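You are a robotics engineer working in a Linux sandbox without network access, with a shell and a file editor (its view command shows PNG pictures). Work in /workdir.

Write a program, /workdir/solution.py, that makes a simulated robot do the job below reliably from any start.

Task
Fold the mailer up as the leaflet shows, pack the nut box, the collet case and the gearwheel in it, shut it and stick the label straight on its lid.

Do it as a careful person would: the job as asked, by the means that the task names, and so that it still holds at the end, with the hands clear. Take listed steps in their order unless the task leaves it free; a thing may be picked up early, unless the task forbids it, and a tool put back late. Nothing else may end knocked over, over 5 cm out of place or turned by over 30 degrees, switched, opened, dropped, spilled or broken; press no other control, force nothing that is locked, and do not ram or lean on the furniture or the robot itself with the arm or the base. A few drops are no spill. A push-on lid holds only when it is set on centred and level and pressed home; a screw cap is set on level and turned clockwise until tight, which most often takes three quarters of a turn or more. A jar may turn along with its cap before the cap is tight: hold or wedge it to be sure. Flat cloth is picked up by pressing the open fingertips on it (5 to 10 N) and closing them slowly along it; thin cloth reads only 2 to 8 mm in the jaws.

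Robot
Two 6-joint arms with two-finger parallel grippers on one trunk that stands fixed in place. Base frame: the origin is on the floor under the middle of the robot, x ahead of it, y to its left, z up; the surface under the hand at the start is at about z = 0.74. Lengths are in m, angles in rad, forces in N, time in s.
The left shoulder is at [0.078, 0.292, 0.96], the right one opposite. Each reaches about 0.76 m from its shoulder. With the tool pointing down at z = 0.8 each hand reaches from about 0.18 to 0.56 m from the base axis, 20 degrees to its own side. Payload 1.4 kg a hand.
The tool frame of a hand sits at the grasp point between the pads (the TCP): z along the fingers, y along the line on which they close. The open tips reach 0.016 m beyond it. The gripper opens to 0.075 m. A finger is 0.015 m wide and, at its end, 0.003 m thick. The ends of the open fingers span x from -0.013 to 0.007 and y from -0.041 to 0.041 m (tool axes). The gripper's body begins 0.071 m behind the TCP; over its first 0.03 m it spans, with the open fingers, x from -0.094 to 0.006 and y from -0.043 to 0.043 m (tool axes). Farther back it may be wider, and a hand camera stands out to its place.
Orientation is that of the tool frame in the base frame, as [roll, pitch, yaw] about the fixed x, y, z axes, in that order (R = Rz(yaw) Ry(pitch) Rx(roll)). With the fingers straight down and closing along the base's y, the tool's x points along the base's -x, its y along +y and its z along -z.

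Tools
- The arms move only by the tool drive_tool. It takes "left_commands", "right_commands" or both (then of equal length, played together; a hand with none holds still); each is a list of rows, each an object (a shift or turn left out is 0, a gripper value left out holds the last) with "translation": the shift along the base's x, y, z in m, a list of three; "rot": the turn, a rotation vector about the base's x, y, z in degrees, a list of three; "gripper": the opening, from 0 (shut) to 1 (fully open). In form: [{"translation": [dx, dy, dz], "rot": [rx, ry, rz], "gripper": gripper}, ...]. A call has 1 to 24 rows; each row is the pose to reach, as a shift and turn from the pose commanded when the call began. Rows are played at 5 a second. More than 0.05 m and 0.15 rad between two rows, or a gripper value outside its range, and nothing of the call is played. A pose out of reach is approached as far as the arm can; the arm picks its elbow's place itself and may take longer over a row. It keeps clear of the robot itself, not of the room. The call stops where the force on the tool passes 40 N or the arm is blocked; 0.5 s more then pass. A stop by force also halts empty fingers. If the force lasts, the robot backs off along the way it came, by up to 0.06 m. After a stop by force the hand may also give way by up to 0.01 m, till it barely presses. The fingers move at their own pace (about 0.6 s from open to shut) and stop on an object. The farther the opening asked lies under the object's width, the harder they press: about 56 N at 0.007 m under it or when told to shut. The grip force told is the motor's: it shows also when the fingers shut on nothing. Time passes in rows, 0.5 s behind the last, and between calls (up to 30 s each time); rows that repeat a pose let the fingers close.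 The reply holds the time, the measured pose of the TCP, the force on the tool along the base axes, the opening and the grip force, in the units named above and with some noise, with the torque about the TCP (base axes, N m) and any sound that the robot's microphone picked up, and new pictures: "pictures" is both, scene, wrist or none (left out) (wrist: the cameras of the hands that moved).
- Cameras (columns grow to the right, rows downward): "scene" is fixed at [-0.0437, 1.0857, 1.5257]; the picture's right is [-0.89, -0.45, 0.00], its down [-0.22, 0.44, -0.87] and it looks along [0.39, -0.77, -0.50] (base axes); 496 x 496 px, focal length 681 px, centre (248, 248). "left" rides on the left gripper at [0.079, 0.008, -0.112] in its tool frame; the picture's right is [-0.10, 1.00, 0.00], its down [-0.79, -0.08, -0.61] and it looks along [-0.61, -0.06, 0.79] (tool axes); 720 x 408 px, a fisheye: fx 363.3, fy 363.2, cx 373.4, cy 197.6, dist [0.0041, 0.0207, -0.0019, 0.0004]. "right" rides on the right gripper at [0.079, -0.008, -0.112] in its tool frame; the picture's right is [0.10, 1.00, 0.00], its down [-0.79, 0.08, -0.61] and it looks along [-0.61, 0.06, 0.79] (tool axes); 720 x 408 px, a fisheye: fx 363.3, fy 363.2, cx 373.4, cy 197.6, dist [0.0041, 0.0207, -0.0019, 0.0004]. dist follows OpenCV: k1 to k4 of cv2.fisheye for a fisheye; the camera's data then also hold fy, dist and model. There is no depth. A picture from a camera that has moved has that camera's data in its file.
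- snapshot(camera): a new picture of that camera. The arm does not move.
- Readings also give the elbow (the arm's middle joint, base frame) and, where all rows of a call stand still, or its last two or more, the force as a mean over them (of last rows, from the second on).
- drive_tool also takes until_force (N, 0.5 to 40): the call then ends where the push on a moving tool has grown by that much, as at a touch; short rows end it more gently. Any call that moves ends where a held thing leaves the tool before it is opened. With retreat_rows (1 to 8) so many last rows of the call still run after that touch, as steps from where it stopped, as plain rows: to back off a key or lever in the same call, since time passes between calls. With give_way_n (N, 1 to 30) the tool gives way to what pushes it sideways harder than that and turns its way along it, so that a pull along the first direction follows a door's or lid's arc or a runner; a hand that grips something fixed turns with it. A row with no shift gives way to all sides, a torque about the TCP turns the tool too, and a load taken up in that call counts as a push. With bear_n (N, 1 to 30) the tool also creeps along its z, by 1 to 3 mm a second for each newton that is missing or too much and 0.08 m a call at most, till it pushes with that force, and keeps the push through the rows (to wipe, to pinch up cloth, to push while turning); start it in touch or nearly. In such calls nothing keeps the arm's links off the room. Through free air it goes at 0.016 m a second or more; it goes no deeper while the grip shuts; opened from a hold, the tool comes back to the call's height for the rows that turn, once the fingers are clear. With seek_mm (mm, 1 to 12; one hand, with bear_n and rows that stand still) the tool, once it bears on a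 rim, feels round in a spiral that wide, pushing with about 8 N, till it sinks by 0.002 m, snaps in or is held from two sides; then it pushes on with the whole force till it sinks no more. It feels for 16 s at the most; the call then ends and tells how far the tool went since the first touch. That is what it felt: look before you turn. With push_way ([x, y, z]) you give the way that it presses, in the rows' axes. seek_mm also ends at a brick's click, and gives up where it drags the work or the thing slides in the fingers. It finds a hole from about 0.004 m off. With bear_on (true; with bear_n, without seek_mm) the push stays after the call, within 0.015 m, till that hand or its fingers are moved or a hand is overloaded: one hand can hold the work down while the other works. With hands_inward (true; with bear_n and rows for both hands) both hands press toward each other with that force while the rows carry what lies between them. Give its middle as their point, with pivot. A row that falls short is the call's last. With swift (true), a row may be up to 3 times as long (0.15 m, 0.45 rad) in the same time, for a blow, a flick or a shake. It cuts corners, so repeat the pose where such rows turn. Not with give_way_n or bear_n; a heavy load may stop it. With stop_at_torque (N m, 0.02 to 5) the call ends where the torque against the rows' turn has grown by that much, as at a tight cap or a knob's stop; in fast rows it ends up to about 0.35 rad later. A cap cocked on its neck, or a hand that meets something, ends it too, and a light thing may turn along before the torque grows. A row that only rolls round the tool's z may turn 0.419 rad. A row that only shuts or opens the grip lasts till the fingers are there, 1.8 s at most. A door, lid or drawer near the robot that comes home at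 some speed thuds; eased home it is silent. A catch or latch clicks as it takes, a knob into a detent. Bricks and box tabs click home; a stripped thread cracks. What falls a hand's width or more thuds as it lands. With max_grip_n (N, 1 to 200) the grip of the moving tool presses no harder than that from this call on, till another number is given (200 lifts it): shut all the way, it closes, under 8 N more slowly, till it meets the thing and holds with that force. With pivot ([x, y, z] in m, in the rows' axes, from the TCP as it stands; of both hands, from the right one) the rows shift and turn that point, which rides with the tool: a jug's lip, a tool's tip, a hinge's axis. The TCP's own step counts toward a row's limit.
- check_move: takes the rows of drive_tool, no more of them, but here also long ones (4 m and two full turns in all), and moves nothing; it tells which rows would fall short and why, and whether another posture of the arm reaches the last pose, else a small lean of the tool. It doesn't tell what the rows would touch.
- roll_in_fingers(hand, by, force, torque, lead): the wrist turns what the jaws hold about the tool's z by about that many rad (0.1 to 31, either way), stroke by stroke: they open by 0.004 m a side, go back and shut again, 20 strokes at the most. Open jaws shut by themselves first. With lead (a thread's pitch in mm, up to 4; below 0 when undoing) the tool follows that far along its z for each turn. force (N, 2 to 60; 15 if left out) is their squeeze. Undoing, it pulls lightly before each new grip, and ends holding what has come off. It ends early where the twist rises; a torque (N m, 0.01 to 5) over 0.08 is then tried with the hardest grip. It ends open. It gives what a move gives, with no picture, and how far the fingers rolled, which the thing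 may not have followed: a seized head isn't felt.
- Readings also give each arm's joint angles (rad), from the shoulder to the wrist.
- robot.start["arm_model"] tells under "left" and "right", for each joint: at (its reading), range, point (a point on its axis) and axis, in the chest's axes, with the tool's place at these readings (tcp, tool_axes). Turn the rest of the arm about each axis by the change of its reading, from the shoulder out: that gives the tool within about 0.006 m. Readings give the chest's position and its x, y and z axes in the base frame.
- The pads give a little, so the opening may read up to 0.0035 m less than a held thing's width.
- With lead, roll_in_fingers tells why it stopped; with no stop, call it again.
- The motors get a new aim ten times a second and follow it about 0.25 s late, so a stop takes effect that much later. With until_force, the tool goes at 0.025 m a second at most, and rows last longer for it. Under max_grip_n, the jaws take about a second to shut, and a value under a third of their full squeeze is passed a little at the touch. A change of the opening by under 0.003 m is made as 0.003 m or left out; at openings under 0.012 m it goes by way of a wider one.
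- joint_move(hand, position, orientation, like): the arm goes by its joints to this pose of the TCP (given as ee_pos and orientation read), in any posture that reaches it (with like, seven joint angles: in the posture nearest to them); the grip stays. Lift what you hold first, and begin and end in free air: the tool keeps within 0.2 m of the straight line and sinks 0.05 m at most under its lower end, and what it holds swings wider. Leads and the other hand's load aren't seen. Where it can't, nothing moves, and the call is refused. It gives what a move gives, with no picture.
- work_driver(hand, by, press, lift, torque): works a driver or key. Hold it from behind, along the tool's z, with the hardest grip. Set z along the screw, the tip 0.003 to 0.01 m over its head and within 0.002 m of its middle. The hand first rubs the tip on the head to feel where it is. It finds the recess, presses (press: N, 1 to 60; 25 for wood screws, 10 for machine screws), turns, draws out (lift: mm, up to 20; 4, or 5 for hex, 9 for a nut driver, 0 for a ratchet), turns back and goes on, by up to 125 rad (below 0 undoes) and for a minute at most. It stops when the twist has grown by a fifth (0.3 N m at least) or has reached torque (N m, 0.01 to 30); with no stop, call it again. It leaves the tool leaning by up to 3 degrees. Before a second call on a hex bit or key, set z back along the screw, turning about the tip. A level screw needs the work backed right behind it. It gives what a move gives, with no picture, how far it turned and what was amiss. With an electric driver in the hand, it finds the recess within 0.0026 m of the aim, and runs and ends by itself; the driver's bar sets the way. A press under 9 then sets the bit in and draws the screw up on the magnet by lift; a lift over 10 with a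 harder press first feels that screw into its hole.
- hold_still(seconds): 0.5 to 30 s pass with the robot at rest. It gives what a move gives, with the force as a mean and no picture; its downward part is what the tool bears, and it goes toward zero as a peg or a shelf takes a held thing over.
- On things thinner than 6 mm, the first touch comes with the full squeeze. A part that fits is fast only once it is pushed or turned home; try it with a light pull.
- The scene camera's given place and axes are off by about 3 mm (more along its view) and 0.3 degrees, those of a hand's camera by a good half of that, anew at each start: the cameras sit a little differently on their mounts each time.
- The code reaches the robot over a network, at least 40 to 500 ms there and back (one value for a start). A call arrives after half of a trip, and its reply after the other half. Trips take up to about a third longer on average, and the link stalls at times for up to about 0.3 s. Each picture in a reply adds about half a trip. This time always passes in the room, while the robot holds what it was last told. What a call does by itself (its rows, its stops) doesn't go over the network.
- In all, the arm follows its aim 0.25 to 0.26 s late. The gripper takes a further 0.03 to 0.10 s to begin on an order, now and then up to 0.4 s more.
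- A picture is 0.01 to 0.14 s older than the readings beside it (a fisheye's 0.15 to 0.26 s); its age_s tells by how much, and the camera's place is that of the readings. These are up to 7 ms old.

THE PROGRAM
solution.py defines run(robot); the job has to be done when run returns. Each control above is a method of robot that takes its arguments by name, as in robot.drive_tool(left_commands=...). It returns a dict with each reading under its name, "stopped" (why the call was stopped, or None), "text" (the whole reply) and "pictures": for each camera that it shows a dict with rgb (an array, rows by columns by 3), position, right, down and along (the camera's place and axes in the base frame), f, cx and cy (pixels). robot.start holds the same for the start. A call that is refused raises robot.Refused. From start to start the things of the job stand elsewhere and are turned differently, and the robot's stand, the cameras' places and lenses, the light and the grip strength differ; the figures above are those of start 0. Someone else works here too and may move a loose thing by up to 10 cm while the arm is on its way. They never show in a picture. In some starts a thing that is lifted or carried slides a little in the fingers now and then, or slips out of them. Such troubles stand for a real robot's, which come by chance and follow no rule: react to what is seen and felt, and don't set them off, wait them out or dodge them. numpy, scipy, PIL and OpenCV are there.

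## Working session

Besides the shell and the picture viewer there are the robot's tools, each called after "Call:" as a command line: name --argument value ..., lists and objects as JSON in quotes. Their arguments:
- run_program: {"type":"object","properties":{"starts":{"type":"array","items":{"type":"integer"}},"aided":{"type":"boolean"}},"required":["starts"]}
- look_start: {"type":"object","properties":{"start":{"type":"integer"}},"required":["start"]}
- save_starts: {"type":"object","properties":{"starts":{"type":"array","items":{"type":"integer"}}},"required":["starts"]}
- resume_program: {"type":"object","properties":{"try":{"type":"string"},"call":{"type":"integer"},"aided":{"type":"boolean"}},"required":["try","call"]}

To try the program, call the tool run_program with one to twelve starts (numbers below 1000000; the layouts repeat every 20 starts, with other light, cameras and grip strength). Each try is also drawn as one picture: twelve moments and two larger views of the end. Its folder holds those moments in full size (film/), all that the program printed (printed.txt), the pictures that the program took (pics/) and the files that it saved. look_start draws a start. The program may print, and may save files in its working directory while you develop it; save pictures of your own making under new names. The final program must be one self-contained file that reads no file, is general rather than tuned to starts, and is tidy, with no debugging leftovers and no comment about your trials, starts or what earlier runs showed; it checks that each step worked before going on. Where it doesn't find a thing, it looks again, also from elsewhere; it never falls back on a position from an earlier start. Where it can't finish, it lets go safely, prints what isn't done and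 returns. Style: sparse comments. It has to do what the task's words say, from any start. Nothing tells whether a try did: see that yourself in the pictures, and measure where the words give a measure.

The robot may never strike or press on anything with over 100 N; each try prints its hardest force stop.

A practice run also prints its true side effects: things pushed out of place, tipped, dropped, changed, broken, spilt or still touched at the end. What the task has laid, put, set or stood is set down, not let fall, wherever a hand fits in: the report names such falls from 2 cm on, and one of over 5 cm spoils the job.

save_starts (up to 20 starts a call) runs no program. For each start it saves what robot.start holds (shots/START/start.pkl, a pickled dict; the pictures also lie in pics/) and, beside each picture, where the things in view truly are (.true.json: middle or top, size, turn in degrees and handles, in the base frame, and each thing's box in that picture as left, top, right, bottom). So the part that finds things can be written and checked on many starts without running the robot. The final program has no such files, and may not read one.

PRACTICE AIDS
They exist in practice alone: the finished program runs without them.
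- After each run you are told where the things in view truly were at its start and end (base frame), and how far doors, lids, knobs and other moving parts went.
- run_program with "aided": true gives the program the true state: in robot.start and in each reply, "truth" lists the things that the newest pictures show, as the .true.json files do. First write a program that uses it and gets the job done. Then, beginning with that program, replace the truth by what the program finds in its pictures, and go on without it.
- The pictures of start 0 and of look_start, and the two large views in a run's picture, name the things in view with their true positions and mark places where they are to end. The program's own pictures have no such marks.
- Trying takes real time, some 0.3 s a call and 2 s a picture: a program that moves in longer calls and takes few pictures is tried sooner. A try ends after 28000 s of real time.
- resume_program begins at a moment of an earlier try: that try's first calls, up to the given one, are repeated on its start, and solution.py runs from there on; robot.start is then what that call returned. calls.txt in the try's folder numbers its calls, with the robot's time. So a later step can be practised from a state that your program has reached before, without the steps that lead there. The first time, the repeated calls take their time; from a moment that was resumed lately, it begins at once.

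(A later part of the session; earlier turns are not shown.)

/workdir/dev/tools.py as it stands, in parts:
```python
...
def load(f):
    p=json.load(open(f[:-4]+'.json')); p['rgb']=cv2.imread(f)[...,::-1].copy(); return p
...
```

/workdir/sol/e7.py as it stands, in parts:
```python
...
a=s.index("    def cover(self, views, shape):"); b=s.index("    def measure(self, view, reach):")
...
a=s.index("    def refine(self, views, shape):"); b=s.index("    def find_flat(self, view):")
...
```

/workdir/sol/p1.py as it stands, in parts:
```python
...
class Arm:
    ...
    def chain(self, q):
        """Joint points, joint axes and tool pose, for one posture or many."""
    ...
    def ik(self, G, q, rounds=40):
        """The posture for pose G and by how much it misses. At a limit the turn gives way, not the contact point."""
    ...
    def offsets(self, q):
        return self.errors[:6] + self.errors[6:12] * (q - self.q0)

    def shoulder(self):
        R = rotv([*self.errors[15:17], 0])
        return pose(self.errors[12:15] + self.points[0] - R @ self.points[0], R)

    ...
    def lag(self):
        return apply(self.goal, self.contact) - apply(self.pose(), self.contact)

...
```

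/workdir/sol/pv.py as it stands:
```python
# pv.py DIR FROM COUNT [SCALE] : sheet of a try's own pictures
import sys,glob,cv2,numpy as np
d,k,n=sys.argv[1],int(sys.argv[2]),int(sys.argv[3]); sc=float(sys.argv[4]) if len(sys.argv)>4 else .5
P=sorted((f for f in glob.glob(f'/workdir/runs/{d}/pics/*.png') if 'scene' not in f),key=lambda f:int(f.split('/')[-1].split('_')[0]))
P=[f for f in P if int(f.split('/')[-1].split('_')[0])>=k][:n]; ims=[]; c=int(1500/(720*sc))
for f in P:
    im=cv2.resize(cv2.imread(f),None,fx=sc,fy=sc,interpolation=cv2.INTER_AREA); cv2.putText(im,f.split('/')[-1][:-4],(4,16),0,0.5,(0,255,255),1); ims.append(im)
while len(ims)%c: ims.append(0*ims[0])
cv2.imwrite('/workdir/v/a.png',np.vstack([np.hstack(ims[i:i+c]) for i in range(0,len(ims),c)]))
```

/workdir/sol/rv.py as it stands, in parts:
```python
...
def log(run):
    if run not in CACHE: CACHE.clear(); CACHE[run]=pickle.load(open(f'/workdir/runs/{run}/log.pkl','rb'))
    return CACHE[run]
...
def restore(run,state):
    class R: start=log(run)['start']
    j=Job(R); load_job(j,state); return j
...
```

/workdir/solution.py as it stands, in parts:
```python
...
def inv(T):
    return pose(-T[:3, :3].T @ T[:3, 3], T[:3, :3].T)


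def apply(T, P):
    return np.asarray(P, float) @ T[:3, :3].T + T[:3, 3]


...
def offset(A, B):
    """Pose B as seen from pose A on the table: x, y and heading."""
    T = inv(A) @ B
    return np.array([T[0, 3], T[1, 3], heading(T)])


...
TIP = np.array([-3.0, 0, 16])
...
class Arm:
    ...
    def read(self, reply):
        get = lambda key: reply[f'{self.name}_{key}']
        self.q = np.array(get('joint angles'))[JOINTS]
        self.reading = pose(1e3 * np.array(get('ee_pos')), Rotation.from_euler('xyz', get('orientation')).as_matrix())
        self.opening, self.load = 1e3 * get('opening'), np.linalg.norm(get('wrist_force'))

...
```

View /workdir/v/a.png

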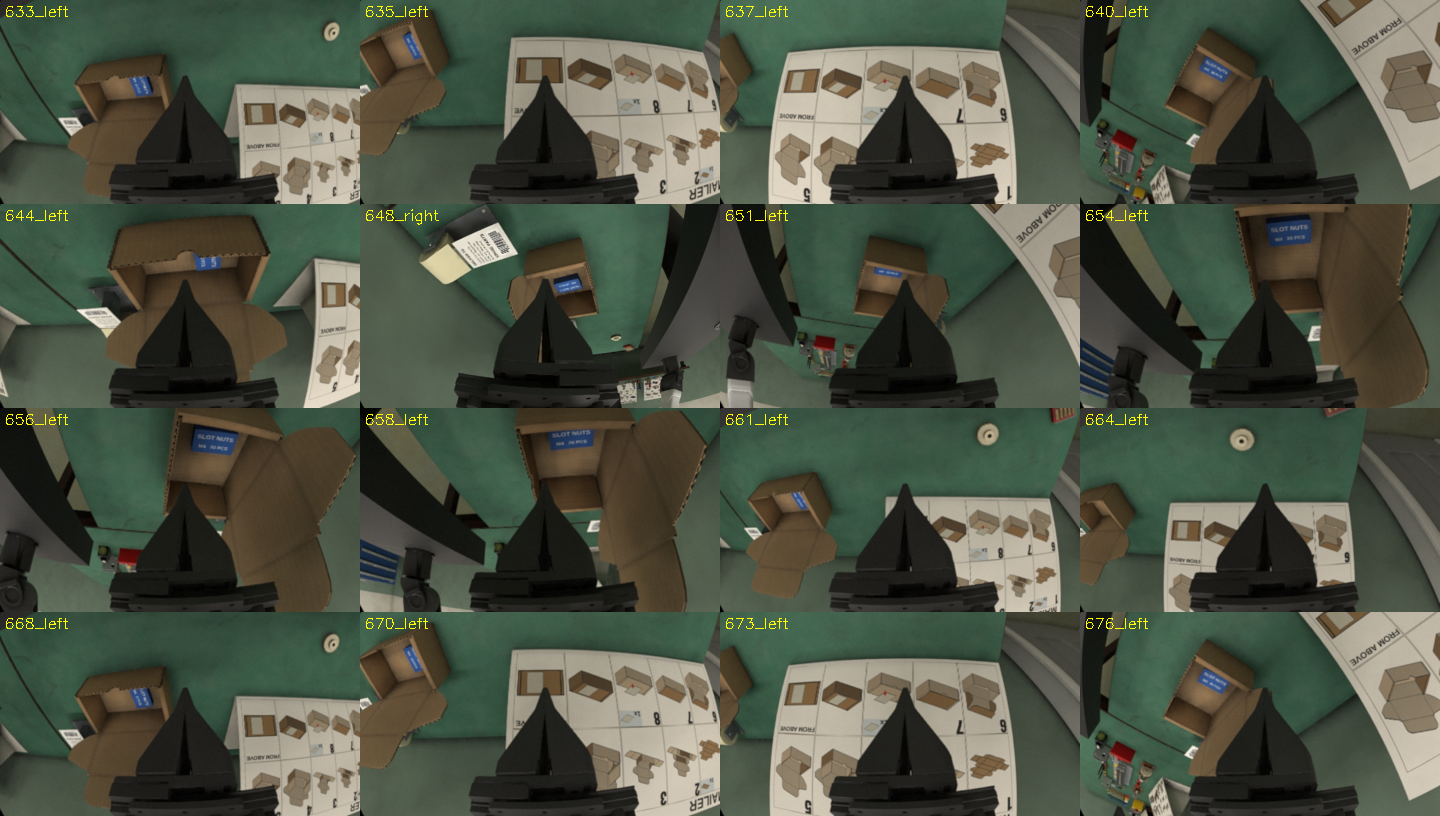

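```bash
cd /workdir/sol; python3 - <<'EOF'
import cv2,numpy as np
ims=[]
for n in(30,32,44,46,49,52,56,68,623,626,629,633):
    im=cv2.resize(cv2.imread(f'/workdir/runs/141_start177/pics/{n:03d}_left.png'),None,fx=.5,fy=.5,interpolation=cv2.INTER_AREA); cv2.putText(im,str(n),(4,16),0,0.5,(0,255,255),1); ims.append(im)
cv2.imwrite('/workdir/v/a.png',np.vstack([np.hstack(ims[i:i+4]) for i in range(0,12,4)]))
EOF
grep -n "^VIEW_TURNS\|^SIDE_TURNS\|^STANDS\|^BENCH_EDGE\|^FIXTURES\|^DISPENSER\|^CAMERA\|^TRUNK\|^LEAFLET" -A1 p?.py | cut -c1-200
```

```text
p1.py:169:TRUNK = 168, 848  # its front face and its top
p1.py-170-TIP = np.array([-3.0, 0, 16])
--
p3.py:7:CAMERA = np.array([79, 0, -112.0])
p3.py-8-SHUT_FINGERS = np.array([(x, y, z) for z in range(16, -45, -2)
--
p3.py:13:BENCH_EDGE, LEAFLET = -320, np.array([-25, 365, 0])
p3.py:14:DISPENSER = [(pose(), (-43, -30, 60), (45, 30, 68)), (pose(), (-12, -40, 0), (60, 40, 66)),
p3.py-15-             (pose(), (60, -42, 0), (148, 42, 82))]
p3.py:16:FIXTURES = DISPENSER + [(pose(), (180, -900, 0), (400, 900, 900)), (pose(), (-400, -900, 0), (180, -270, 110)),
p3.py-17-                        (pose(LEAFLET, ry(27)), (0, 0, 0), (150, 420, 298))]
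--
p3.py:19:STANDS = [(-50, 130, 170, 0, 10), (-20, 170, 170, 65, 20), (-50, 200, 170, 0, 10), (-30, 60, 250, 0, 0),
p3.py-20-          (-90, 150, 130, 35, 15)]
--
p3.py:22:VIEW_TURNS = [(0, 5), (45, 5), (0, 25), (90, 5), (0, -12), (45, 25), (45, -12), (-35, 10), (0, 40)]
p3.py:23:SIDE_TURNS = [(90, 5), (90, 15), (75, 20), (90, 25), (75, 32), (45, 25), (0, 15), (0, 25)]
p3.py-24-
```

View /workdir/v/a.png

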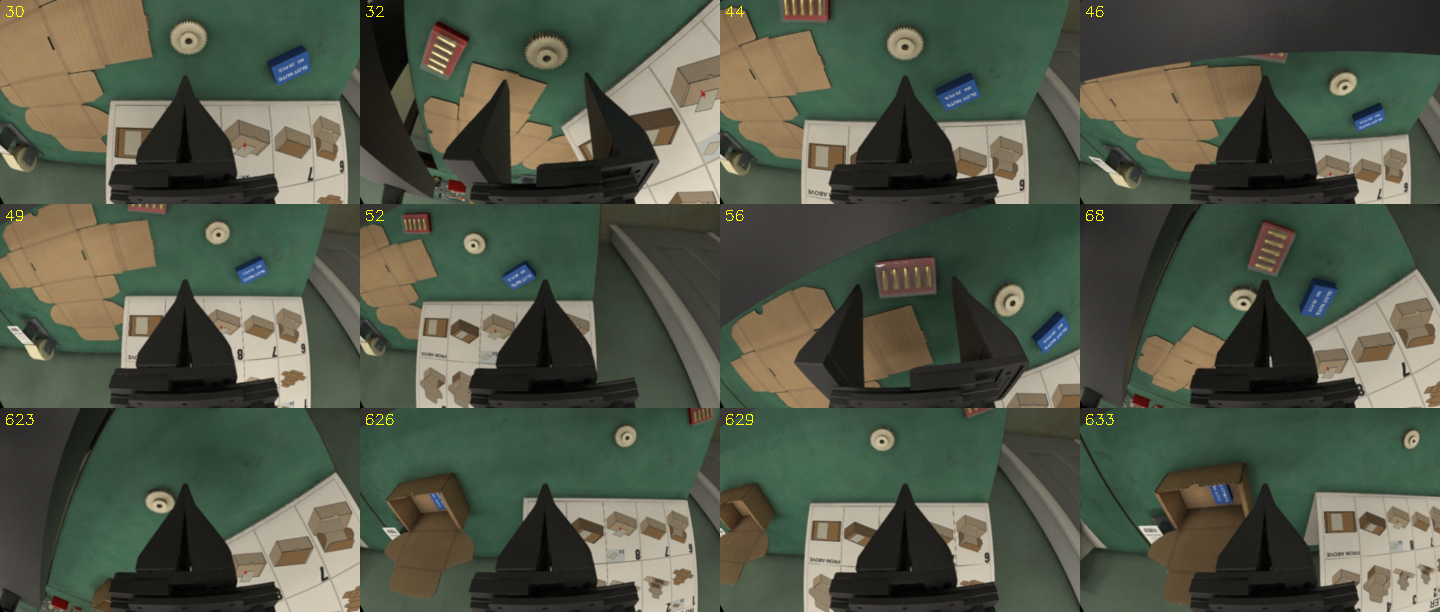

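```bash
cd /workdir/sol; python3 pv.py 141_start155 758 6 0.69; awk '$1>=700' /workdir/runs/141_start155/calls.txt | grep -v "drive_tool$" | head -30 | tr '\n' ';'
```

```text
701 2061.1 s snapshot;707 2083.1 s snapshot;714 2103.2 s hold_still;719 2112.1 s hold_still;731 2146.5 s hold_still;736 2155.8 s hold_still;741 2165.0 s hold_still;746 2174.0 s hold_still;750 2182.9 s snapshot;753 2190.6 s snapshot;758 2208.9 s hold_still;763 2223.5 s snapshot;765 2229.2 s snapshot;
```

View /workdir/v/a.png

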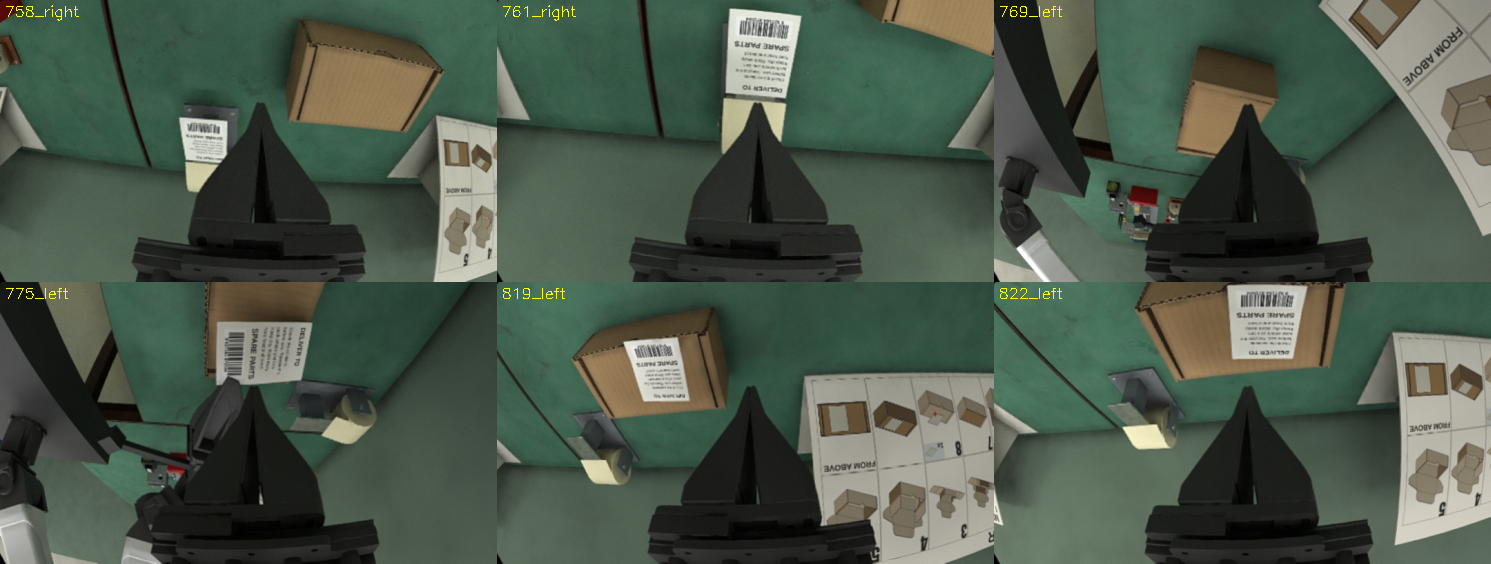

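```bash
cd /workdir/sol; python3 - <<'EOF'
import cv2,numpy as np,glob,json
ims=[]
for d in('141_start155','141_start152','141_start154','141_start157','141_start158','141_start159','141_start156','141_start153'):
    P=sorted(glob.glob(f'/workdir/runs/{d}/pics/*_left.png')); f=P[-3]
    im=cv2.imread(f)[0:260,200:570].copy(); cv2.putText(im,d[-3:]+' '+f.split('/')[-1][:3],(4,16),0,0.5,(0,255,255),1); ims.append(im)
cv2.imwrite('/workdir/v/a.png',np.vstack([np.hstack(ims[i:i+4]) for i in range(0,8,4)]))
EOF
```

```text
(no output)
```

View /workdir/v/a.png

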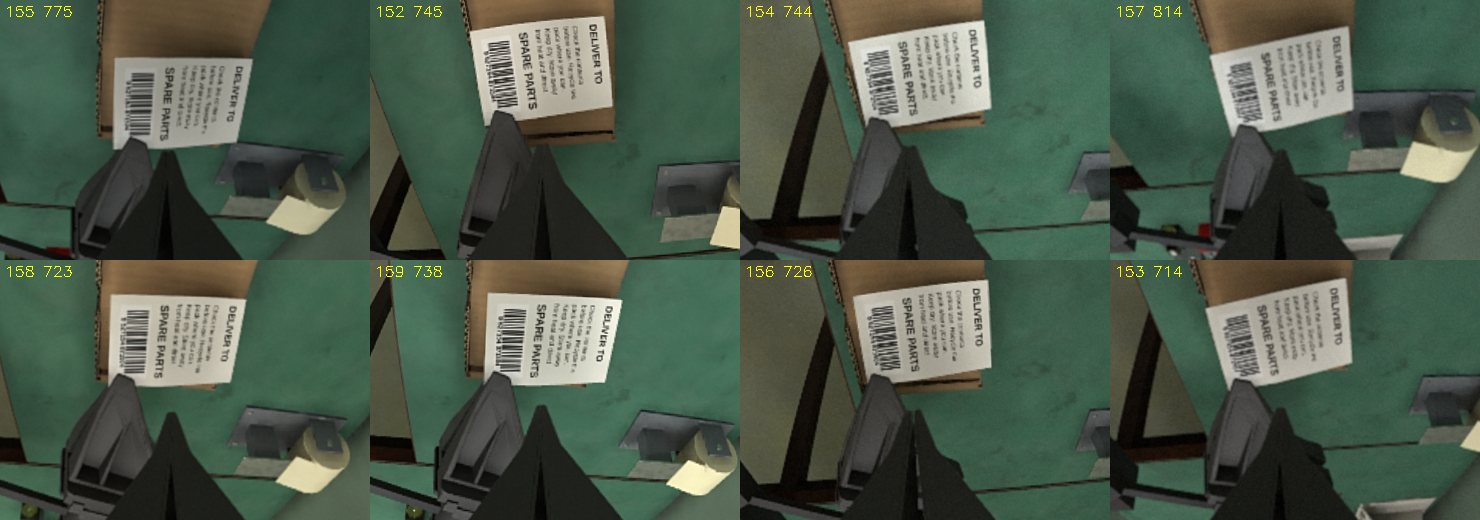

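```bash
cd /workdir/sol; export OMP_NUM_THREADS=1 OPENBLAS_NUM_THREADS=1; ./mk TMAX=3600 FIX=0 SCENE=0
```

```text
(no output)
```

Call:
run_program --starts '[155]' --aided true

```text
start 155: the program ran to its end; ended at 2306 s after 784 calls; force stops 2, the hardest at 40 N; side effects: spares label is still touched; picture: runs/142_start155/film.png
truly, at the start (base frame, m): mailer middle [0.332, -0.126, 0.741], turned -81.0 degrees; nut box middle [0.331, 0.133, 0.748], turned 179.0 degrees; mailer inside top [0.336, -0.126, 0.743], turned -81.0 degrees; collet case middle [0.261, 0.178, 0.748], turned 99.0 degrees; gearwheel middle [0.347, 0.329, 0.748], turned 159.0 degrees; label middle [0.51, -0.33, 0.806], turned -90.0 degrees; mailer front wall middle [0.249, -0.14, 0.741], turned to 0.0 degrees (shut 90.0, open 0.0); mailer back wall middle [0.415, -0.113, 0.741], turned to -0.0 degrees (shut 90.0, open 0.0); mailer right outer wall middle [0.351, -0.241, 0.741], turned to -0.0 degrees (shut 90.0, open 0.0); mailer right front ear middle [0.267, -0.241, 0.741], turned to -0.0 degrees (shut 90.0, open 0.0); leaflet middle [0.56, 0.257, 0.873], turned -90.0 degrees; mailer left outer wall middle [0.313, -0.012, 0.741], turned to -0.0 degrees (shut 90.0, open 0.0); mailer left front ear middle [0.234, -0.038, 0.741], turned to -0.0 degrees (shut 90.0, open 0.0); mailer left inner wall middle [0.302, 0.058, 0.741], turned to -0.0 degrees (shut 90.0, open 0.0); mailer right back ear middle [0.43, -0.214, 0.741], turned to 0.0 degrees (shut 90.0, open 0.0); mailer right wall top middle [0.356, -0.276, 0.741], turned to -0.0 degrees (shut 90.0, open 0.0)
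truly, at the end (base frame, m): label middle [0.325, -0.395, 0.945], turned -73.0 degrees; mailer lid middle [0.313, -0.407, 0.928], turned to 33.3 degrees (shut 90.0, open 0.0); mailer tuck flap middle [0.252, -0.425, 0.93], turned to 73.2 degrees (shut 90.0, open 0.0); mailer right lid wing middle [0.324, -0.48, 0.914], turned to 90.8 degrees (shut 90.0, open 0.0); mailer left lid wing middle [0.284, -0.345, 0.901], turned to 96.8 degrees (shut 90.0, open 0.0); mailer back wall middle [0.373, -0.394, 0.878], turned to 89.2 degrees (shut 90.0, open 0.0); mailer right wall top middle [0.337, -0.488, 0.887], turned to 88.6 degrees (shut 90.0, open 0.0); mailer left wall top middle [0.292, -0.334, 0.872], turned to 89.4 degrees (shut 90.0, open 0.0); mailer right outer wall middle [0.355, -0.489, 0.859], turned to 89.6 degrees (shut 90.0, open 0.0); mailer left outer wall middle [0.307, -0.329, 0.844], turned to 89.6 degrees (shut 90.0, open 0.0); mailer front wall middle [0.289, -0.424, 0.825], turned to 89.4 degrees (shut 90.0, open 0.0); red gear guard middle [0.29, -0.635, 0.765], turned -90.0 degrees; motor module middle [0.19, -0.631, 0.766], turned -90.0 degrees; leaflet middle [0.56, 0.257, 0.873], turned -90.0 degrees; spindle gear middle [0.4, -0.693, 0.767], turned 0.0 degrees; headstock middle [0.219, -0.725, 0.776], turned -90.0 degrees
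truly, parts that move: mailer front wall turns from 90 (shut) to 0 (open) degrees: 0 at the start, -0.2 to 137.6 on the way, 89.4 at the end; mailer back wall turns from 90 (shut) to 0 (open) degrees: -0 at the start, -0.1 to 143.4 on the way, 89.2 at the end; mailer right outer wall turns from 90 (shut) to 0 (open) degrees: -0 at the start, -0.2 to 90.4 on the way, 89.6 at the end; mailer right front ear turns from 90 (shut) to 0 (open) degrees: -0 at the start, -5.4 to 135.5 on the way, 89.4 at the end; mailer left outer wall turns from 90 (shut) to 0 (open) degrees: -0 at the start, -0 to 90.4 on the way, 89.6 at the end; mailer left front ear turns from 90 (shut) to 0 (open) degrees: -0 at the start, -5.5 to 140.7 on the way, 89.4 at the end; mailer left inner wall turns from 90 (shut) to 0 (open) degrees: -0 at the start, -0 to 154.5 on the way, 89.9 at the end; mailer right back ear turns from 90 (shut) to 0 (open) degrees: 0 at the start, -15 to 144.1 on the way, 89.4 at the end
NOT DONE sticking the label on t2306 troubles 3
```

```bash
cd /workdir/sol; cp old/final_b.py /workdir/solution.py; python3 - <<'EOF'
import sys; sys.argv=sys.argv[:1]; __name__='x'; exec(open('rv.py').read())
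L=log('142_start155')
a17=[a for a in L['acts'] if a['step']>=16]
for a in a17: print(a['step'],a['n'],(a['trouble'] or '')[:170])
n0=[a['n'] for a in a17 if a['step']==17][0]
for f in L['finds']:
    if f['n']>n0:
        fr=f['job']['job']['frame']; print('find',f['n'],f['name'],None if f['T'] is None else offset(fr,f['T']),'true',None if f['true'] is None else offset(fr,f['true']))
for e in L['sees']:
    if e['n']>n0-8: print('see',e['n'],e['arm'],e['ok'],None if e['TF'] is None else offset(e['TF'],e['frame']),round(e['folds']['lid']),e['tf'].get('lid'))
for c in L['calls']:
    if n0<c['n']<n0+48 and c['tool']!='snapshot':
        F=c['frame']; s=''
        for k in c['moved']:
            a=c['arms'][k]; s+=f" {k} at {apply(inv(F),apply(a['pose'],TIP))} lag {(a['goal']-a['pose'])[:3,3]@F[:3,:3]} F {np.array(a['felt'])} op {a['opening']:.1f} g {a['grip']}"
        print(c['n'],c['where'][-1],s,(c['stopped'] or '')[:50])
EOF
```

```text
16 685 
17 715 stopped in row 5 (left hand): the force on the tool passed its limit at 40 N (the readings are from after the stop); the commanded pose is now the mea @stick_label:2040.l
17 740 stopped in row 3 (left hand): the force on the tool passed its limit at 40 N (the readings are from after the stop); the commanded pose is now the mea @stick_label:2040.l
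find 718 label [  91.  -194.    -3.4] true [ 108.2 -198.   -93.4]
find 731 drooping label None true [ 27.4  -2.4 -87.7]
find 748 drooping label [ 11.4  -4.  -12.3] true [ 27.6  -2.9 -86.8]
see 713 right True [-20.1   4.8  -0.8] 94 89.1
see 715 right True [-19.7   3.5  -0.6] 92 89.1
see 725 left True [-21.3   4.1  -0.3] 90 None
see 740 left True [-19.5   5.1  -0.3] 91 89.0
see 742 left True [-19.4   5.5  -0.2] 90 89.0
see 759 left False [113.3 244.1 -11.2] 90 33.4
see 762 left False [109.  243.2 -11.2] 90 33.3
see 764 left False [119.6 247.3 -14.2] 90 33.3
see 766 left False [110.4 244.9 -11.2] 90 33.3
see 768 left False [122.2 248.2 -13.2] 90 33.3
see 771 left False [118.4 244.9 -12.2] 90 33.3
see 773 left False [123.5 248.9 -13.2] 90 33.3
see 775 left False [126.8 247.  -14.2] 90 33.3
see 777 left False [118.7 245.9 -12.2] 90 33.3
see 780 left False [113.3 245.4 -12.2] 90 33.3
see 782 left False [114.3 245.1 -12.2] 90 33.3
see 784 left False [119.7 246.9 -13.2] 90 33.3
716 travel:1048  r at [  65.5 -179.9  167.9] lag [ 22.  -18.9 -12. ] F [-2.3  1.  -0.6] op 0.0 g 0.1 
717 travel:1048  r at [  86.6 -197.7  156.3] lag [ 0.6 -1.1 -0.5] F [-1.5 -0.3 -0.5] op 0.0 g 0.0 
719 travel:1048  r at [  24.6 -251.6  109.3] lag [ 12.3   1.8 -34.6] F [-0.7 -0.3  1.1] op 29.9 g 0.0 
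720 travel:1048  r at [  39.7 -249.1   79.5] lag [0.8 0.2 0.3] F [-0.1  1.6  0.5] op 29.9 g 0.1 
721 peel_label:2053  r at [  59.1 -212.1   62.2] lag [1.8 0.8 3.7] F [ 0.1 -0.5 -0.7] op 29.9 g 0.0 
722 peel_label:2054  r at [  60.7 -211.6   71. ] lag [ 0.4  0.3 -4.6] F [-1.3 -1.9  0.3] op 0.0 g 34.0 
723 peel_label:2056  r at [  11.6 -207.2  113.8] lag [-0.5 -1.   2.3] F [ 2.3 -2.8 -1. ] op 0.0 g 33.6 
724 travel:1048  l at [-19.5 172.8 174.3] lag [-0.4 -2.7 -1.2] F [-0.6  0.5  0.9] op 0.0 g 0.1 
726 travel:1048  r at [   8.6 -123.9  122. ] lag [-16.4  43.6  15.4] F [ 0.4 -0.2 -0.8] op 0.0 g 33.5 
727 travel:1048  r at [ -8.  -81.5 135.7] lag [0.  1.5 2.3] F [ 2.2 -1.6 -1.4] op 0.0 g 33.7 
728 lay_label:2065  r at [-22.4 -18.8 124.8] lag [-1.6  0.8 -1.7] F [ 0.1 -0.8  1. ] op 0.0 g 33.6 
729 travel:1048  l at [  7.5  68.3 201. ] lag [-11.3 -44.7  -5.4] F [-2.6  2.4 -1.8] op 0.0 g 0.1 
730 travel:1048  l at [ -4.5  27.6 154.7] lag [-0.7 -3.4 40.4] F [-14.2  17.  -10.4] op 0.0 g 0.1 
732 travel:1048  l at [ -3.7  26.6 150.2] lag [ 6.9  6.6 41.8] F [-1.3  1.9 -1.8] op 0.0 g 0.0 stopped in row 5 (left hand): the force on the too
733 get_in_step:404  
734 travel:1048  r at [  27.6 -115.2  109.4] lag [-122.8 -141.4  130.2] F [-1.7  0.1 -0.4] op 0.0 g 33.3 
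735 travel:1048  r at [ -48.9 -227.2  181.1] lag [-50.9 -34.3  53.9] F [ 1.8 -0.5  1. ] op 0.0 g 34.3 
736 travel:1048  r at [-102.8 -262.7  232.6] lag [ 0.2 -0.4  1.4] F [-1.   0.3 -1.8] op 0.0 g 33.7 
737 get_in_step:404  
738 travel:1048  l at [ -0.9 114.5 175.1] lag [-20.1  55.4  -2.2] F [ 1.5 -0.9  0.3] op 0.0 g 0.1 
739 travel:1048  l at [-22.  169.  171.1] lag [1.9 1.  1.9] F [ 1.1 -0.6  0.6] op 0.0 g 0.1 
741 travel:1048  l at [-22.  169.9 170.8] lag [1.9 0.2 2.2] F [-0.4  0.1  0.3] op 0.0 g 0.1 
743 travel:1048  r at [  -4.1 -149.4  135.8] lag [-4.7 65.2 -4.5] F [-0.8  0.3  0.4] op 0.0 g 33.9 
744 travel:1048  r at [ -7.3 -81.3 138.9] lag [-0.6  1.2 -0.9] F [ 1.7 -2.4 -1. ] op 0.0 g 33.3 
745 lay_label:2065  r at [-22.2 -19.3 125.6] lag [-1.8  1.3 -2.6] F [-0.4  0.3  0.2] op 0.0 g 32.8 
746 travel:1048  l at [  8.1  67.3 199.6] lag [-11.9 -43.7  -4. ] F [ 3.3 -2.8  1. ] op 0.0 g 0.1 
747 travel:1048  l at [ -2.5  24.3 165.5] lag [-2.3 -0.4 29.7] F [-7.9  9.1 -6.6] op 0.0 g 0.1 
749 lay_label:2074  r at [-30.8 -20.   74.8] lag [-0.6 -0.  -2.8] F [-1.3  0.3  2.5] op 0.0 g 33.2 
750 travel:1048  l at [ -5.4  29.2 141.9] lag [ 26.2 -17.  -26.6] F [ 2.2 -3.3  0.3] op 0.0 g 0.0 stopped in row 3 (left hand): the force on the too
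751 back_off:1135  r at [-30.9 -19.8  75.2] lag [ 0.  -0.   0.1] F [-0.2  0.1  0.2] op 0.0 g 33.6 
752 back_off:1136  r at [-50.8 -58.3 110.6] lag [ 0.9 -0.5  6.7] F [-0.3  1.6 -3.7] op 0.0 g 33.5 
753 get_in_step:404  
754 travel:1048  r at [ -25.4 -151.   117.1] lag [ -74.5 -105.   120.8] F [ 2.7 -0.9 -1.2] op 0.0 g 33.4 
755 travel:1048  r at [-104.7 -261.5  229.1] lag [-0.4 -1.3  4.9] F [-0.5 -0.1 -2.4] op 0.0 g 33.9 
756 get_in_step:404  
757 travel:1048  l at [ -2.5 114.4 171.5] lag [-18.5  55.8   1.3] F [ 1.4 -1.7  0.3] op 0.0 g 0.1 
758 travel:1048  l at [-21.2 169.5 171.9] lag [1.  0.6 1.1] F [ 1.3 -0.1 -0.3] op 0.0 g 0.0 
760 travel:1048  l at [-49.9 130.8 172.8] lag [-0.1 -0.8 -1.2] F [-0.5  2.3 -0.2] op 0.0 g 0.0 
761 travel:1048  l at [-49.8 130.6 172.8] lag [-0.2 -0.7 -1.3] F [-0.3  0.8 -0.5] op 0.0 g 0.0 
```

```bash
cd /workdir/sol; export OMP_NUM_THREADS=1 OPENBLAS_NUM_THREADS=1; sed -n '/^JOINTS/,/^class Body/p' p1.py | cut -c1-130; cat > blk.py <<'EOF'
import sys; A=sys.argv[1:]; sys.argv=sys.argv[:1]; __name__='x'; exec(open('rv.py').read())
np.set_printoptions(precision=2)
for run in [f.split('/')[3] for p in A for f in sorted(glob.glob(f'/workdir/runs/{p}_*/log.pkl'))]:
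    C=log(run)['calls']
    for a,b in zip(C,C[1:]):
        if b['tool']=='snapshot' and a['tool']=='drive_tool' and a['where'][-1].startswith('travel'):
            k=a['moved'][0]; d=b['arms'][k]; lag=(d['goal']-d['pose'])[:3,3]
            if np.linalg.norm(lag)>9: print(run,a['n'],a['where'][-4:-1],k,'lag',lag.round(),'F',d['felt'],'q',d['q'])
EOF
python3 blk.py 142 '12[1259]' 139 | cut -c1-230 | tail -30
```

```text
JOINTS = [0, 1, 3, 4, 5, 6]
STIFFNESS = 1e3 * np.array([80, 80, 80, 10, 10, 10.0])
# How far off each arm may be: joint zeros, joint gains, shoulder shift and tilt, camera shift and turn.
ARM_DOUBT = np.r_[0.015, 0.02, 0.02, 0.035, 0.035, 0.045, [0.008] * 6, 2, 2, 2, 0.008, 0.018, 1.8, 1.8, 4, [0.003] * 3]
TURN_WEIGHT = 30
TRUNK = 168, 848  # its front face and its top
TIP = np.array([-3.0, 0, 16])
FINGER = np.array([(-3, 2, 12, 5), (0, 3, 0, 5), (-16, 3, 0, 5)] + [(x, 5, -20, 6) for x in (-2, -19, -36)]
                  + [(x, 8, -38, 8) for x in (-4, -32, -60)] + [(x, 15, -53, 14) for x in (-8, -46, -84)], float)
PALM = np.array([(x, y, -71, 15) for x in (-81, -55, -30, -5) for y in (-31, 0, 31)]
                + [(-44, 0, z, 36) for z in (-115, -155)] + [(-44, 0, z, 50) for z in (-205, -265)]
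                + [(15, 0, -126, 13), (42, 0, -126, 13), (83, 0, -119, 27)], float)


def hand_parts(opening):
    """Spheres (x, y, z, radius) in the tool frame: two fingers and the rest of the hand."""
    return [(FINGER + [0, opening / 2, 0, 0]) * [1, s, 1, 1] for s in (1, -1)] + [PALM]


class Arm:
    """The kinematics of one arm, its errors, its readings and what it was last told."""

    def __init__(self, name, start):
        model, chest = start['arm_model'][name], np.array(start['chest position'])
        self.name, self.side = name, 1 if name == 'left' else -1
        self.q0, self.limits = np.array(model['at'])[JOINTS], np.array(model['range'])[JOINTS] + [0.08, -0.08]
        self.limits[2, 0] = 0.4  # a straight elbow misreads forces
        self.points = 1e3 * (np.array(model['point'])[JOINTS] + chest)
        self.axes = np.array(model['axis'])[JOINTS]
        self.axes /= np.linalg.norm(self.axes, axis=1)[:, None]
        self.cross = np.cross(np.eye(3), self.axes[:, None])
        self.tool = pose(1e3 * (model['tcp'] + chest), from_axes(model['tool_axes']))
        self.errors = np.zeros(len(ARM_DOUBT))
        self.contact = TIP
        self.cast = np.full(3, 4.7)
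        self.read(start)
        self.forget()
        self.in_step = True

    def read(self, reply):
        get = lambda key: reply[f'{self.name}_{key}']
        self.q = np.array(get('joint angles'))[JOINTS]
        self.reading = pose(1e3 * np.array(get('ee_pos')), Rotation.from_euler('xyz', get('orientation')).as_matrix())
        self.opening, self.load = 1e3 * get('opening'), np.linalg.norm(get('wrist_force'))

    def forget(self):
        """After a stop the arm stands where it is, and its aim is not exactly known."""
        self.command, self.goal, self.force, self.torque = self.reading, self.pose(), np.zeros(3), np.zeros(3)
        self.in_step = False

    def chain(self, q):
        """Joint points, joint axes and tool pose, for one posture or many."""
        a = (np.asarray(q) - self.q0)[..., None, None]
        T = np.zeros(a.shape[:-2] + (4, 4))
        T[..., :3, :3] = np.eye(3) + np.sin(a) * self.cross + (1 - np.cos(a)) * (self.cross @ self.cross)
        T[..., :3, 3] = self.points - (T[..., :3, :3] @ self.points[..., None])[..., 0]
        T[..., 3, 3] = 1
        for i in range(1, 6):
            T[..., i, :, :] = T[..., i - 1, :, :] @ T[..., i, :, :]
        R = T[..., :3, :3]
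        return ((R @ self.points[..., None])[..., 0] + T[..., :3, 3], (R @ self.axes[..., None])[..., 0],
                T[..., 5, :, :] @ self.tool)

    def fk(self, q):
        return self.chain(q)[2]

    def jacobian(self, q):
        """The tool pose, and how each joint shifts the contact point and turns the tool."""
        points, axes, T = self.chain(q)
        return T, np.vstack([np.cross(axes, apply(T, self.contact) - points).T, axes.T])

    def ik(self, G, q, rounds=40):
        """The posture for pose G and by how much it misses. At a limit the turn gives way, not the contact point."""
        for _ in range(rounds):
            T, J = self.jacobian(q)
            J[3:] *= TURN_WEIGHT
            miss = np.r_[apply(G - T, self.contact), TURN_WEIGHT * cv2.Rodrigues(G[:3, :3] @ T[:3, :3].T)[0].ravel()]
            for _ in range(3):
                dq = np.linalg.solve(J.T @ J + (3 + 5 * np.linalg.norm(miss)) * np.eye(6), J.T @ miss)
                barred = (q <= self.limits[:, 0]) & (dq < 0) | (q >= self.limits[:, 1]) & (dq > 0)
                if not barred.any():
                    break
                J[:, barred] = 0
            if np.abs(dq).max() < 1e-4:
                break
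            q = np.clip(q + dq / max(1, np.abs(dq).max() / 0.4), *self.limits.T)
        return q, np.linalg.norm(miss)

    def posture(self, G):
        return min((self.ik(G, q) for q in (self.q, self.q0)), key=lambda found: round(found[1]))

    def offsets(self, q):
        return self.errors[:6] + self.errors[6:12] * (q - self.q0)

    def shoulder(self):
        R = rotv([*self.errors[15:17], 0])
        return pose(self.errors[12:15] + self.points[0] - R @ self.points[0], R)

    def corrected(self, q, reading):
        return self.shoulder() @ self.fk(q + self.offsets(q)) @ inv(self.fk(q)) @ reading

    def pose(self):
        return self.corrected(self.q, self.reading)

    def lag(self):
        return apply(self.goal, self.contact) - apply(self.pose(), self.contact)

    def command_for(self, G, q, force):
        """The pose to ask for, so that the soft arm truly is at G while it pushes with this force."""
        G = inv(self.shoulder()) @ G
        for _ in range(4):
            q, miss = self.ik(G, q)
            if miss > 15:
                raise Trouble(f'a pose is out of reach of the {self.name} hand')
            bend = self.jacobian(q)[1].T @ np.r_[force, self.torque] / STIFFNESS
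            asked = np.clip(q - self.offsets(q) + bend, *(self.limits + [-0.06, 0.06]).T)
            centres, radii = self.spheres([q, asked], 50)
            beyond = centres[..., ::2] - TRUNK
            depth = (radii + 4 - np.linalg.norm(np.maximum(beyond, 0), axis=2) - np.minimum(beyond.max(2), 0)).max()
            if depth < 0.5:
                break
            point, R = apply(G, self.contact), ry(min(depth / 2, 6))  # lean away from the trunk
            G = pose(point - R @ point, R) @ G
        return self.fk(asked), q

    def spheres(self, Q, opening):
        """Centres and radii of spheres that fill the hand and the forearm, for each posture."""
        points, _, T = self.chain(Q)
        hand = np.vstack(hand_parts(opening))
        centres = hand[:, :3] @ T[:, :3, :3].transpose(0, 2, 1) + T[:, None, :3, 3]
        u = np.array([0, 0.3, 0.6, 0.9])[:, None]
        return (np.concatenate([centres, points[:, 3:4] * (1 - u) + points[:, 2:3] * u], 1),
                np.r_[hand[:, 3], [48] * len(u)])


def block(frame, low, high, margin):
    low, high = np.array(low, float), np.array(high, float)
    return frame @ pose((low + high) / 2), (high - low) / 2, margin


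def clearance(P, blocks):
    """How far each point stays outside the margins round these blocks."""
    frames, half, margin = map(np.array, zip(*blocks))
    out = np.abs((P - frames[:, None, :3, 3]) @ frames[:, :3, :3]) - half[:, None]
    return (np.sqrt((np.maximum(out, 0) ** 2).sum(2)) + np.minimum(out.max(2), 0) - margin[:, None]).min(0)


class Body:
142_start155 730 ['find_label:2032', 'first_find:1107', 'views_of:1101'] l lag [-0. -3. 40.] F None q [ 0.88  1.07  0.45  1.28  1.39 -0.39]
142_start155 747 ['find_label:2032', 'first_find:1107', 'views_of:1101'] l lag [-2. -1. 30.] F None q [ 0.87  1.04  0.46  1.26  1.39 -0.39]
121_start35 743 ['lay_label:1936', 'find_label:1899', 'look_at:1028'] l lag [ 1. -2. 13.] F None q [1.02 1.03 0.44 1.34 1.89 0.99]
121_start35 745 ['lay_label:1936', 'find_label:1899', 'look_at:1028'] l lag [ 1. -3. 14.] F None q [1.02 1.03 0.45 1.34 1.89 0.99]
121_start35 747 ['lay_label:1936', 'find_label:1899', 'look_at:1028'] l lag [ 1. -3. 14.] F None q [1.02 1.03 0.45 1.34 1.89 0.99]
125_start68 569 ['is_seen_inside:1834', 'first_find:1051', 'views_of:1045'] l lag [-7.  6.  0.] F None q [ 1.01  1.11  0.48  1.37  1.51 -0.58]
129_start97 235 ['start_afresh:1290', 'look:1050'] r lag [ -4. -11.  -2.] F None q [ 0.33 -0.03  2.04  0.92  1.61  0.24]
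129_start97 237 ['start_afresh:1290', 'look:1050'] r lag [-11.   2.  -4.] F None q [ 0.56 -0.15  2.31  0.67  1.62 -0.09]
129_start97 283 ['start_afresh:1290', 'look:1050'] r lag [ 3. 18.  2.] F None q [ 0.56 -0.13  2.31  0.74  1.65 -0.06]
129_start97 311 ['fold_ear:1715', 'look:1050'] r lag [32.  8. -6.] F None q [ 0.3  -0.01  2.01  0.99  1.34 -0.58]
129_start97 313 ['fold_ear:1715', 'look:1050'] r lag [-8. -8. -2.] F None q [ 0.32 -0.03  2.04  0.92  1.61  0.22]
129_start97 315 ['fold_ear:1715', 'look:1050'] r lag [-8. -6. -7.] F None q [ 0.56 -0.15  2.29  0.68  1.57 -0.04]
129_start97 322 ['start_afresh:1290', 'look:1050'] r lag [51.  9.  2.] F None q [ 0.33 -0.    2.03  1.04  1.33 -0.68]
129_start97 326 ['start_afresh:1290', 'look:1050'] r lag [-6. -8. -2.] F None q [ 0.32 -0.02  2.03  0.93  1.62  0.24]
129_start97 328 ['start_afresh:1290', 'look:1050'] r lag [-5. 13. -1.] F None q [ 0.55 -0.14  2.31  0.7   1.65 -0.07]
129_start97 401 ['fold_ear:1715', 'look:1050'] r lag [8. 2. 3.] F None q [ 0.33  0.01  2.03  0.89  1.35 -0.82]
129_start97 412 ['start_afresh:1290', 'look:1050'] r lag [8. 2. 4.] F None q [ 0.33  0.    2.03  0.89  1.35 -0.82]
129_start97 414 ['start_afresh:1290', 'look:1050'] r lag [-9.  2. -1.] F None q [0.54 0.08 1.93 0.94 1.7  0.46]
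```

```bash
cd /workdir/sol; export OMP_NUM_THREADS=1 OPENBLAS_NUM_THREADS=1; python3 - <<'EOF'
import sys; sys.argv=sys.argv[:1]; __name__='x'; exec(open('rv.py').read())
np.set_printoptions(precision=3)
for run,ns in(('142_start155',(729,730,731,732,747,748,750)),('121_start35',(743,744,745))):
    L=log(run); st=[e for e in L['sees'] if e['n']>ns[-1]][0]['before']; j=restore(run,st); a=j.left
    print(run,'limits',a.limits.T,'errors',a.errors[:6],a.errors[12:17],'right',j.right.errors[:6])
    for c in L['calls']:
        if c['n'] in ns:
            d=c['arms']['l']; q=d['q']; a.q=q; g,miss=a.ik(inv(a.shoulder())@d['goal'],q); P=a.chain(q+a.offsets(q))[0]
            print(c['n'],'q',q,'want-is',g-(q+a.offsets(q)),'miss %.1f'%miss,'F',d['felt'],'elbow',P[2].round(),'wrist',P[3].round(),P[5].round())
print(L['start']['arm_model']['left']['range'])
EOF
python3 - <<'EOF'
import cv2,numpy as np,glob
F=sorted(glob.glob('/workdir/runs/142_start155/film/*.png')); print([f.split('/')[-1] for f in F])
EOF
```

```text
142_start155 limits [[-2.503 -1.456  0.4   -1.456  0.115 -1.979]
 [ 2.939  1.979  2.974  1.456  3.027  1.979]] errors [ 0.006  0.01   0.022  0.062  0.025 -0.008] [-0.316  0.6   -0.953  0.001 -0.018] right [ 0.005  0.017  0.023  0.056 -0.001 -0.005]
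729 q [ 0.81   0.766  0.838  1.124  1.4   -0.365] want-is [ 0.072  0.261 -0.462  0.2   -0.008 -0.022] miss 0.2 F [-2.6, 2.4, -1.8] elbow [ 201.  151. 1149.] wrist [ 371.  -30. 1192.] [ 390.  -58. 1088.]
730 q [ 0.878  1.072  0.45   1.279  1.391 -0.386] want-is [ 0.004 -0.045 -0.075  0.045  0.001 -0.001] miss 0.2 F [-14.2, 17.0, -10.4] elbow [ 221.  104. 1084.] wrist [ 376.  -85. 1147.] [ 388. -108. 1041.]
731 q [ 0.878  1.072  0.45   1.279  1.391 -0.386] want-is [ 0.004 -0.045 -0.075  0.045  0.001 -0.001] miss 0.2 F None elbow [ 221.  104. 1084.] wrist [ 376.  -85. 1147.] [ 388. -108. 1041.]
732 q [ 0.873  1.077  0.456  1.272  1.361 -0.443] want-is [-0.043 -0.192  0.212 -0.104 -0.115 -0.232] miss 0.0 F [-1.3, 1.9, -1.8] elbow [ 222.  105. 1083.] wrist [ 378.  -84. 1143.] [ 390. -108. 1038.]
747 q [ 0.874  1.044  0.459  1.262  1.393 -0.393] want-is [ 0.003 -0.017 -0.084  0.063 -0.003  0.001] miss 0.2 F [-7.9, 9.1, -6.6] elbow [ 219.  108. 1091.] wrist [ 374.  -80. 1158.] [ 389. -106. 1054.]
748 q [ 0.874  1.044  0.459  1.262  1.393 -0.393] want-is [ 0.003 -0.017 -0.084  0.063 -0.003  0.001] miss 0.2 F None elbow [ 219.  108. 1091.] wrist [ 374.  -80. 1158.] [ 389. -106. 1054.]
750 q [ 0.874  1.091  0.459  1.272  1.396 -0.372] want-is [-0.018 -0.268  0.659 -0.68   0.078  0.281] miss 0.0 F [2.2, -3.3, 0.3] elbow [ 223.  103. 1080.] wrist [ 380.  -86. 1136.] [ 391. -108. 1030.]
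121_start35 limits [[-2.503 -1.456  0.4   -1.456  0.115 -1.979]
 [ 2.939  1.979  2.974  1.456  3.027  1.979]] errors [ 0.003  0.008  0.024  0.058  0.027 -0.011] [-0.259  0.496 -0.423  0.004 -0.019] right [ 0.003  0.015  0.017  0.059 -0.002 -0.007]
743 q [1.025 1.035 0.44  1.344 1.894 0.991] want-is [ 0.001  0.008 -0.067  0.035  0.003  0.004] miss 0.8 F [2.4, -4.8, 0.8] elbow [ 188.   88. 1093.] wrist [ 313. -118. 1168.] [ 336. -133. 1063.]
744 q [1.025 1.035 0.44  1.344 1.894 0.991] want-is [ 0.001  0.008 -0.067  0.035  0.003  0.004] miss 0.8 F None elbow [ 188.   88. 1093.] wrist [ 313. -118. 1168.] [ 336. -133. 1063.]
745 q [1.025 1.033 0.449 1.342 1.894 0.991] want-is [ 0.001  0.01  -0.076  0.037  0.003  0.004] miss 0.8 F [1.8, -4.6, 0.4] elbow [ 188.   88. 1093.] wrist [ 313. -119. 1166.] [ 335. -133. 1062.]
[[-2.58309, 3.01942], [-1.53589, 2.05949], [0.0, 0.0], [0.03491, 3.05433], [-1.53589, 1.53589], [0.03491, 3.10669], [-2.05949, 2.05949]]
['00_0s.png', '01_56s.png', '02_111s.png', '03_206s.png', '04_324s.png', '05_509s.png', '06_757s.png', '07_942s.png', '08_1166s.png', '09_1520s.png', '10_1876s.png', '11_2306s.png']
```

```bash
cd /workdir/sol; export OMP_NUM_THREADS=1 OPENBLAS_NUM_THREADS=1; cat > elb.py <<'EOF'
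import sys,glob,pickle,collections,numpy as np
G=collections.defaultdict(list); B=collections.defaultdict(list)
for f in [f for p in sys.argv[1:] for f in sorted(glob.glob(f'/workdir/runs/{p}_*/log.pkl'))]:
    run=f.split('/')[3]; C=pickle.load(open(f,'rb'))['calls']
    if run=='129_start97': continue
    for c,nx in zip(C,C[1:]):
        if c['tool']!='drive_tool': continue
        w='.'.join(x.split(':')[0] for x in c['where'] if x.split(':')[0] not in('first_find','stick_label'))
        for k in c['moved']:
            d=c['arms'][k]; lag=np.linalg.norm((d['goal']-d['pose'])[:3,3])
            if d['q'][2]<0.7: G[k,w].append((d['q'][2],lag,np.linalg.norm(d['felt'])))
            if nx['tool']=='snapshot': B[min(round(d['q'][2]*10),12)].append(lag)
            if c['stopped'] and 'limit' in c['stopped']: print('STOP',run,c['n'],k,w[-50:],'elbow %.2f'%d['q'][2])
for k,v in sorted(G.items()): v=np.array(v); print(k,len(v),'min %.2f'%v[:,0].min(),'F max %.0f'%v[:,2].max())
print({k/10:(len(v),round(np.median(v),1),round(max(v))) for k,v in sorted(B.items())})
EOF
python3 elb.py 142 '12[1259]' 139 137 | cut -c1-260
```

```text
STOP 142_start155 732 l lay_label.find_label.views_of.travel elbow 0.46
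STOP 142_start155 750 l lay_label.travel elbow 0.46
STOP 121_start25 454 l fold_side.roll_over elbow 2.00
STOP 125_start70 448 l fold_side.swing elbow 2.51
STOP 139_start213 328 r fold_side.latch elbow 2.56
('l', 'fold_ear.look.travel') 14 min 0.55 F max 6
('l', 'fold_flap.travel') 3 min 0.55 F max 6
('l', 'fold_side.look.travel') 21 min 0.52 F max 6
('l', 'fold_side.roll_over') 2 min 0.57 F max 8
('l', 'fold_wing.look.travel') 1 min 0.66 F max 1
('l', 'lay_label') 3 min 0.64 F max 6
('l', 'lay_label.find_label.look_at.travel') 12 min 0.42 F max 5
('l', 'lay_label.find_label.views_of.travel') 17 min 0.30 F max 24
('l', 'lay_label.press_lid') 14 min 0.24 F max 9
('l', 'lay_label.travel') 6 min 0.35 F max 7
('l', 'pack') 18 min 0.29 F max 6
('l', 'pack.find_item.views_of.travel') 3 min 0.30 F max 2
('l', 'pack.is_seen_inside.views_of.travel') 36 min 0.34 F max 6
('l', 'pack.look_at.travel') 3 min 0.43 F max 3
('l', 'pack.put_in') 64 min 0.27 F max 7
('l', 'pack.put_in.look.travel') 6 min 0.62 F max 6
('l', 'shut_lid.press_lid') 36 min 0.31 F max 11
('l', 'shut_lid.travel') 4 min 0.33 F max 3
('l', 'shut_lid.tuck') 5 min 0.37 F max 6
('l', 'smooth_label.find_label.look_at.travel') 5 min 0.40 F max 6
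('l', 'smooth_label.find_label.views_of.travel') 13 min 0.29 F max 7
('l', 'smooth_label.press_lid') 54 min 0.26 F max 9
('l', 'smooth_label.travel') 3 min 0.32 F max 4
('l', 'start_afresh.look.travel') 2 min 0.56 F max 3
('r', 'fold_flap.fold_in.travel') 2 min 0.57 F max 5
('r', 'peel_label') 4 min 0.45 F max 3
('r', 'peel_label.find_label.look_at.travel') 2 min 0.55 F max 3
('r', 'peel_label.find_label.views_of.travel') 2 min 0.55 F max 3
('r', 'peel_label.travel') 3 min 0.57 F max 5
('r', 'raise_back.pry') 69 min 0.32 F max 10
('r', 'raise_back.pry.travel') 10 min 0.35 F max 7
('r', 'raise_back.push_back') 28 min 0.26 F max 6
('r', 'raise_back.push_back.travel') 32 min 0.35 F max 7
{0.3: (7, np.float64(1.9), 5), 0.4: (31, np.float64(2.9), 41), 0.5: (30, np.float64(2.5), 68), 0.6: (48, np.float64(2.5), 58), 0.7: (43, np.float64(2.5), 6), 0.8: (43, np.float64(2.3), 6), 0.9: (70, np.float64(2.1), 3), 1.0: (64, np.float64(2.0), 14), 1.1: (14
```

```bash
cd /workdir/sol; sed -n '728,733p' /workdir/runs/142_start155/calls.txt; cat > /workdir/solution.py <<'EOF'
def run(robot):
    def show(tag, r):
        print(tag, r['left_ee_pos'], r['left_joint angles'], r['left_wrist_force'], r['left_moment'], r['stopped'], [l[:200] for l in r['text'].split('\n') if 'hand' in l and 'joint' not in l][:2])
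    show('start', robot.start); print(robot.start['right_ee_pos'], robot.start['right_elbow'], robot.start['left_elbow'])
    robot.snapshot(camera='scene'); robot.snapshot(camera='right')
    show('wait', robot.hold_still(seconds=3))
    for k in range(4):
        show('back', robot.drive_tool(left_commands=[{'translation': [-0.003, 0.004, -0.002]}] * 5))
    robot.snapshot(camera='scene')
EOF
```

```text
728 2142.5 s drive_tool
729 2148.3 s drive_tool
730 2152.6 s drive_tool
731 2153.0 s snapshot
732 2155.0 s drive_tool
733 2156.1 s joint_move
```

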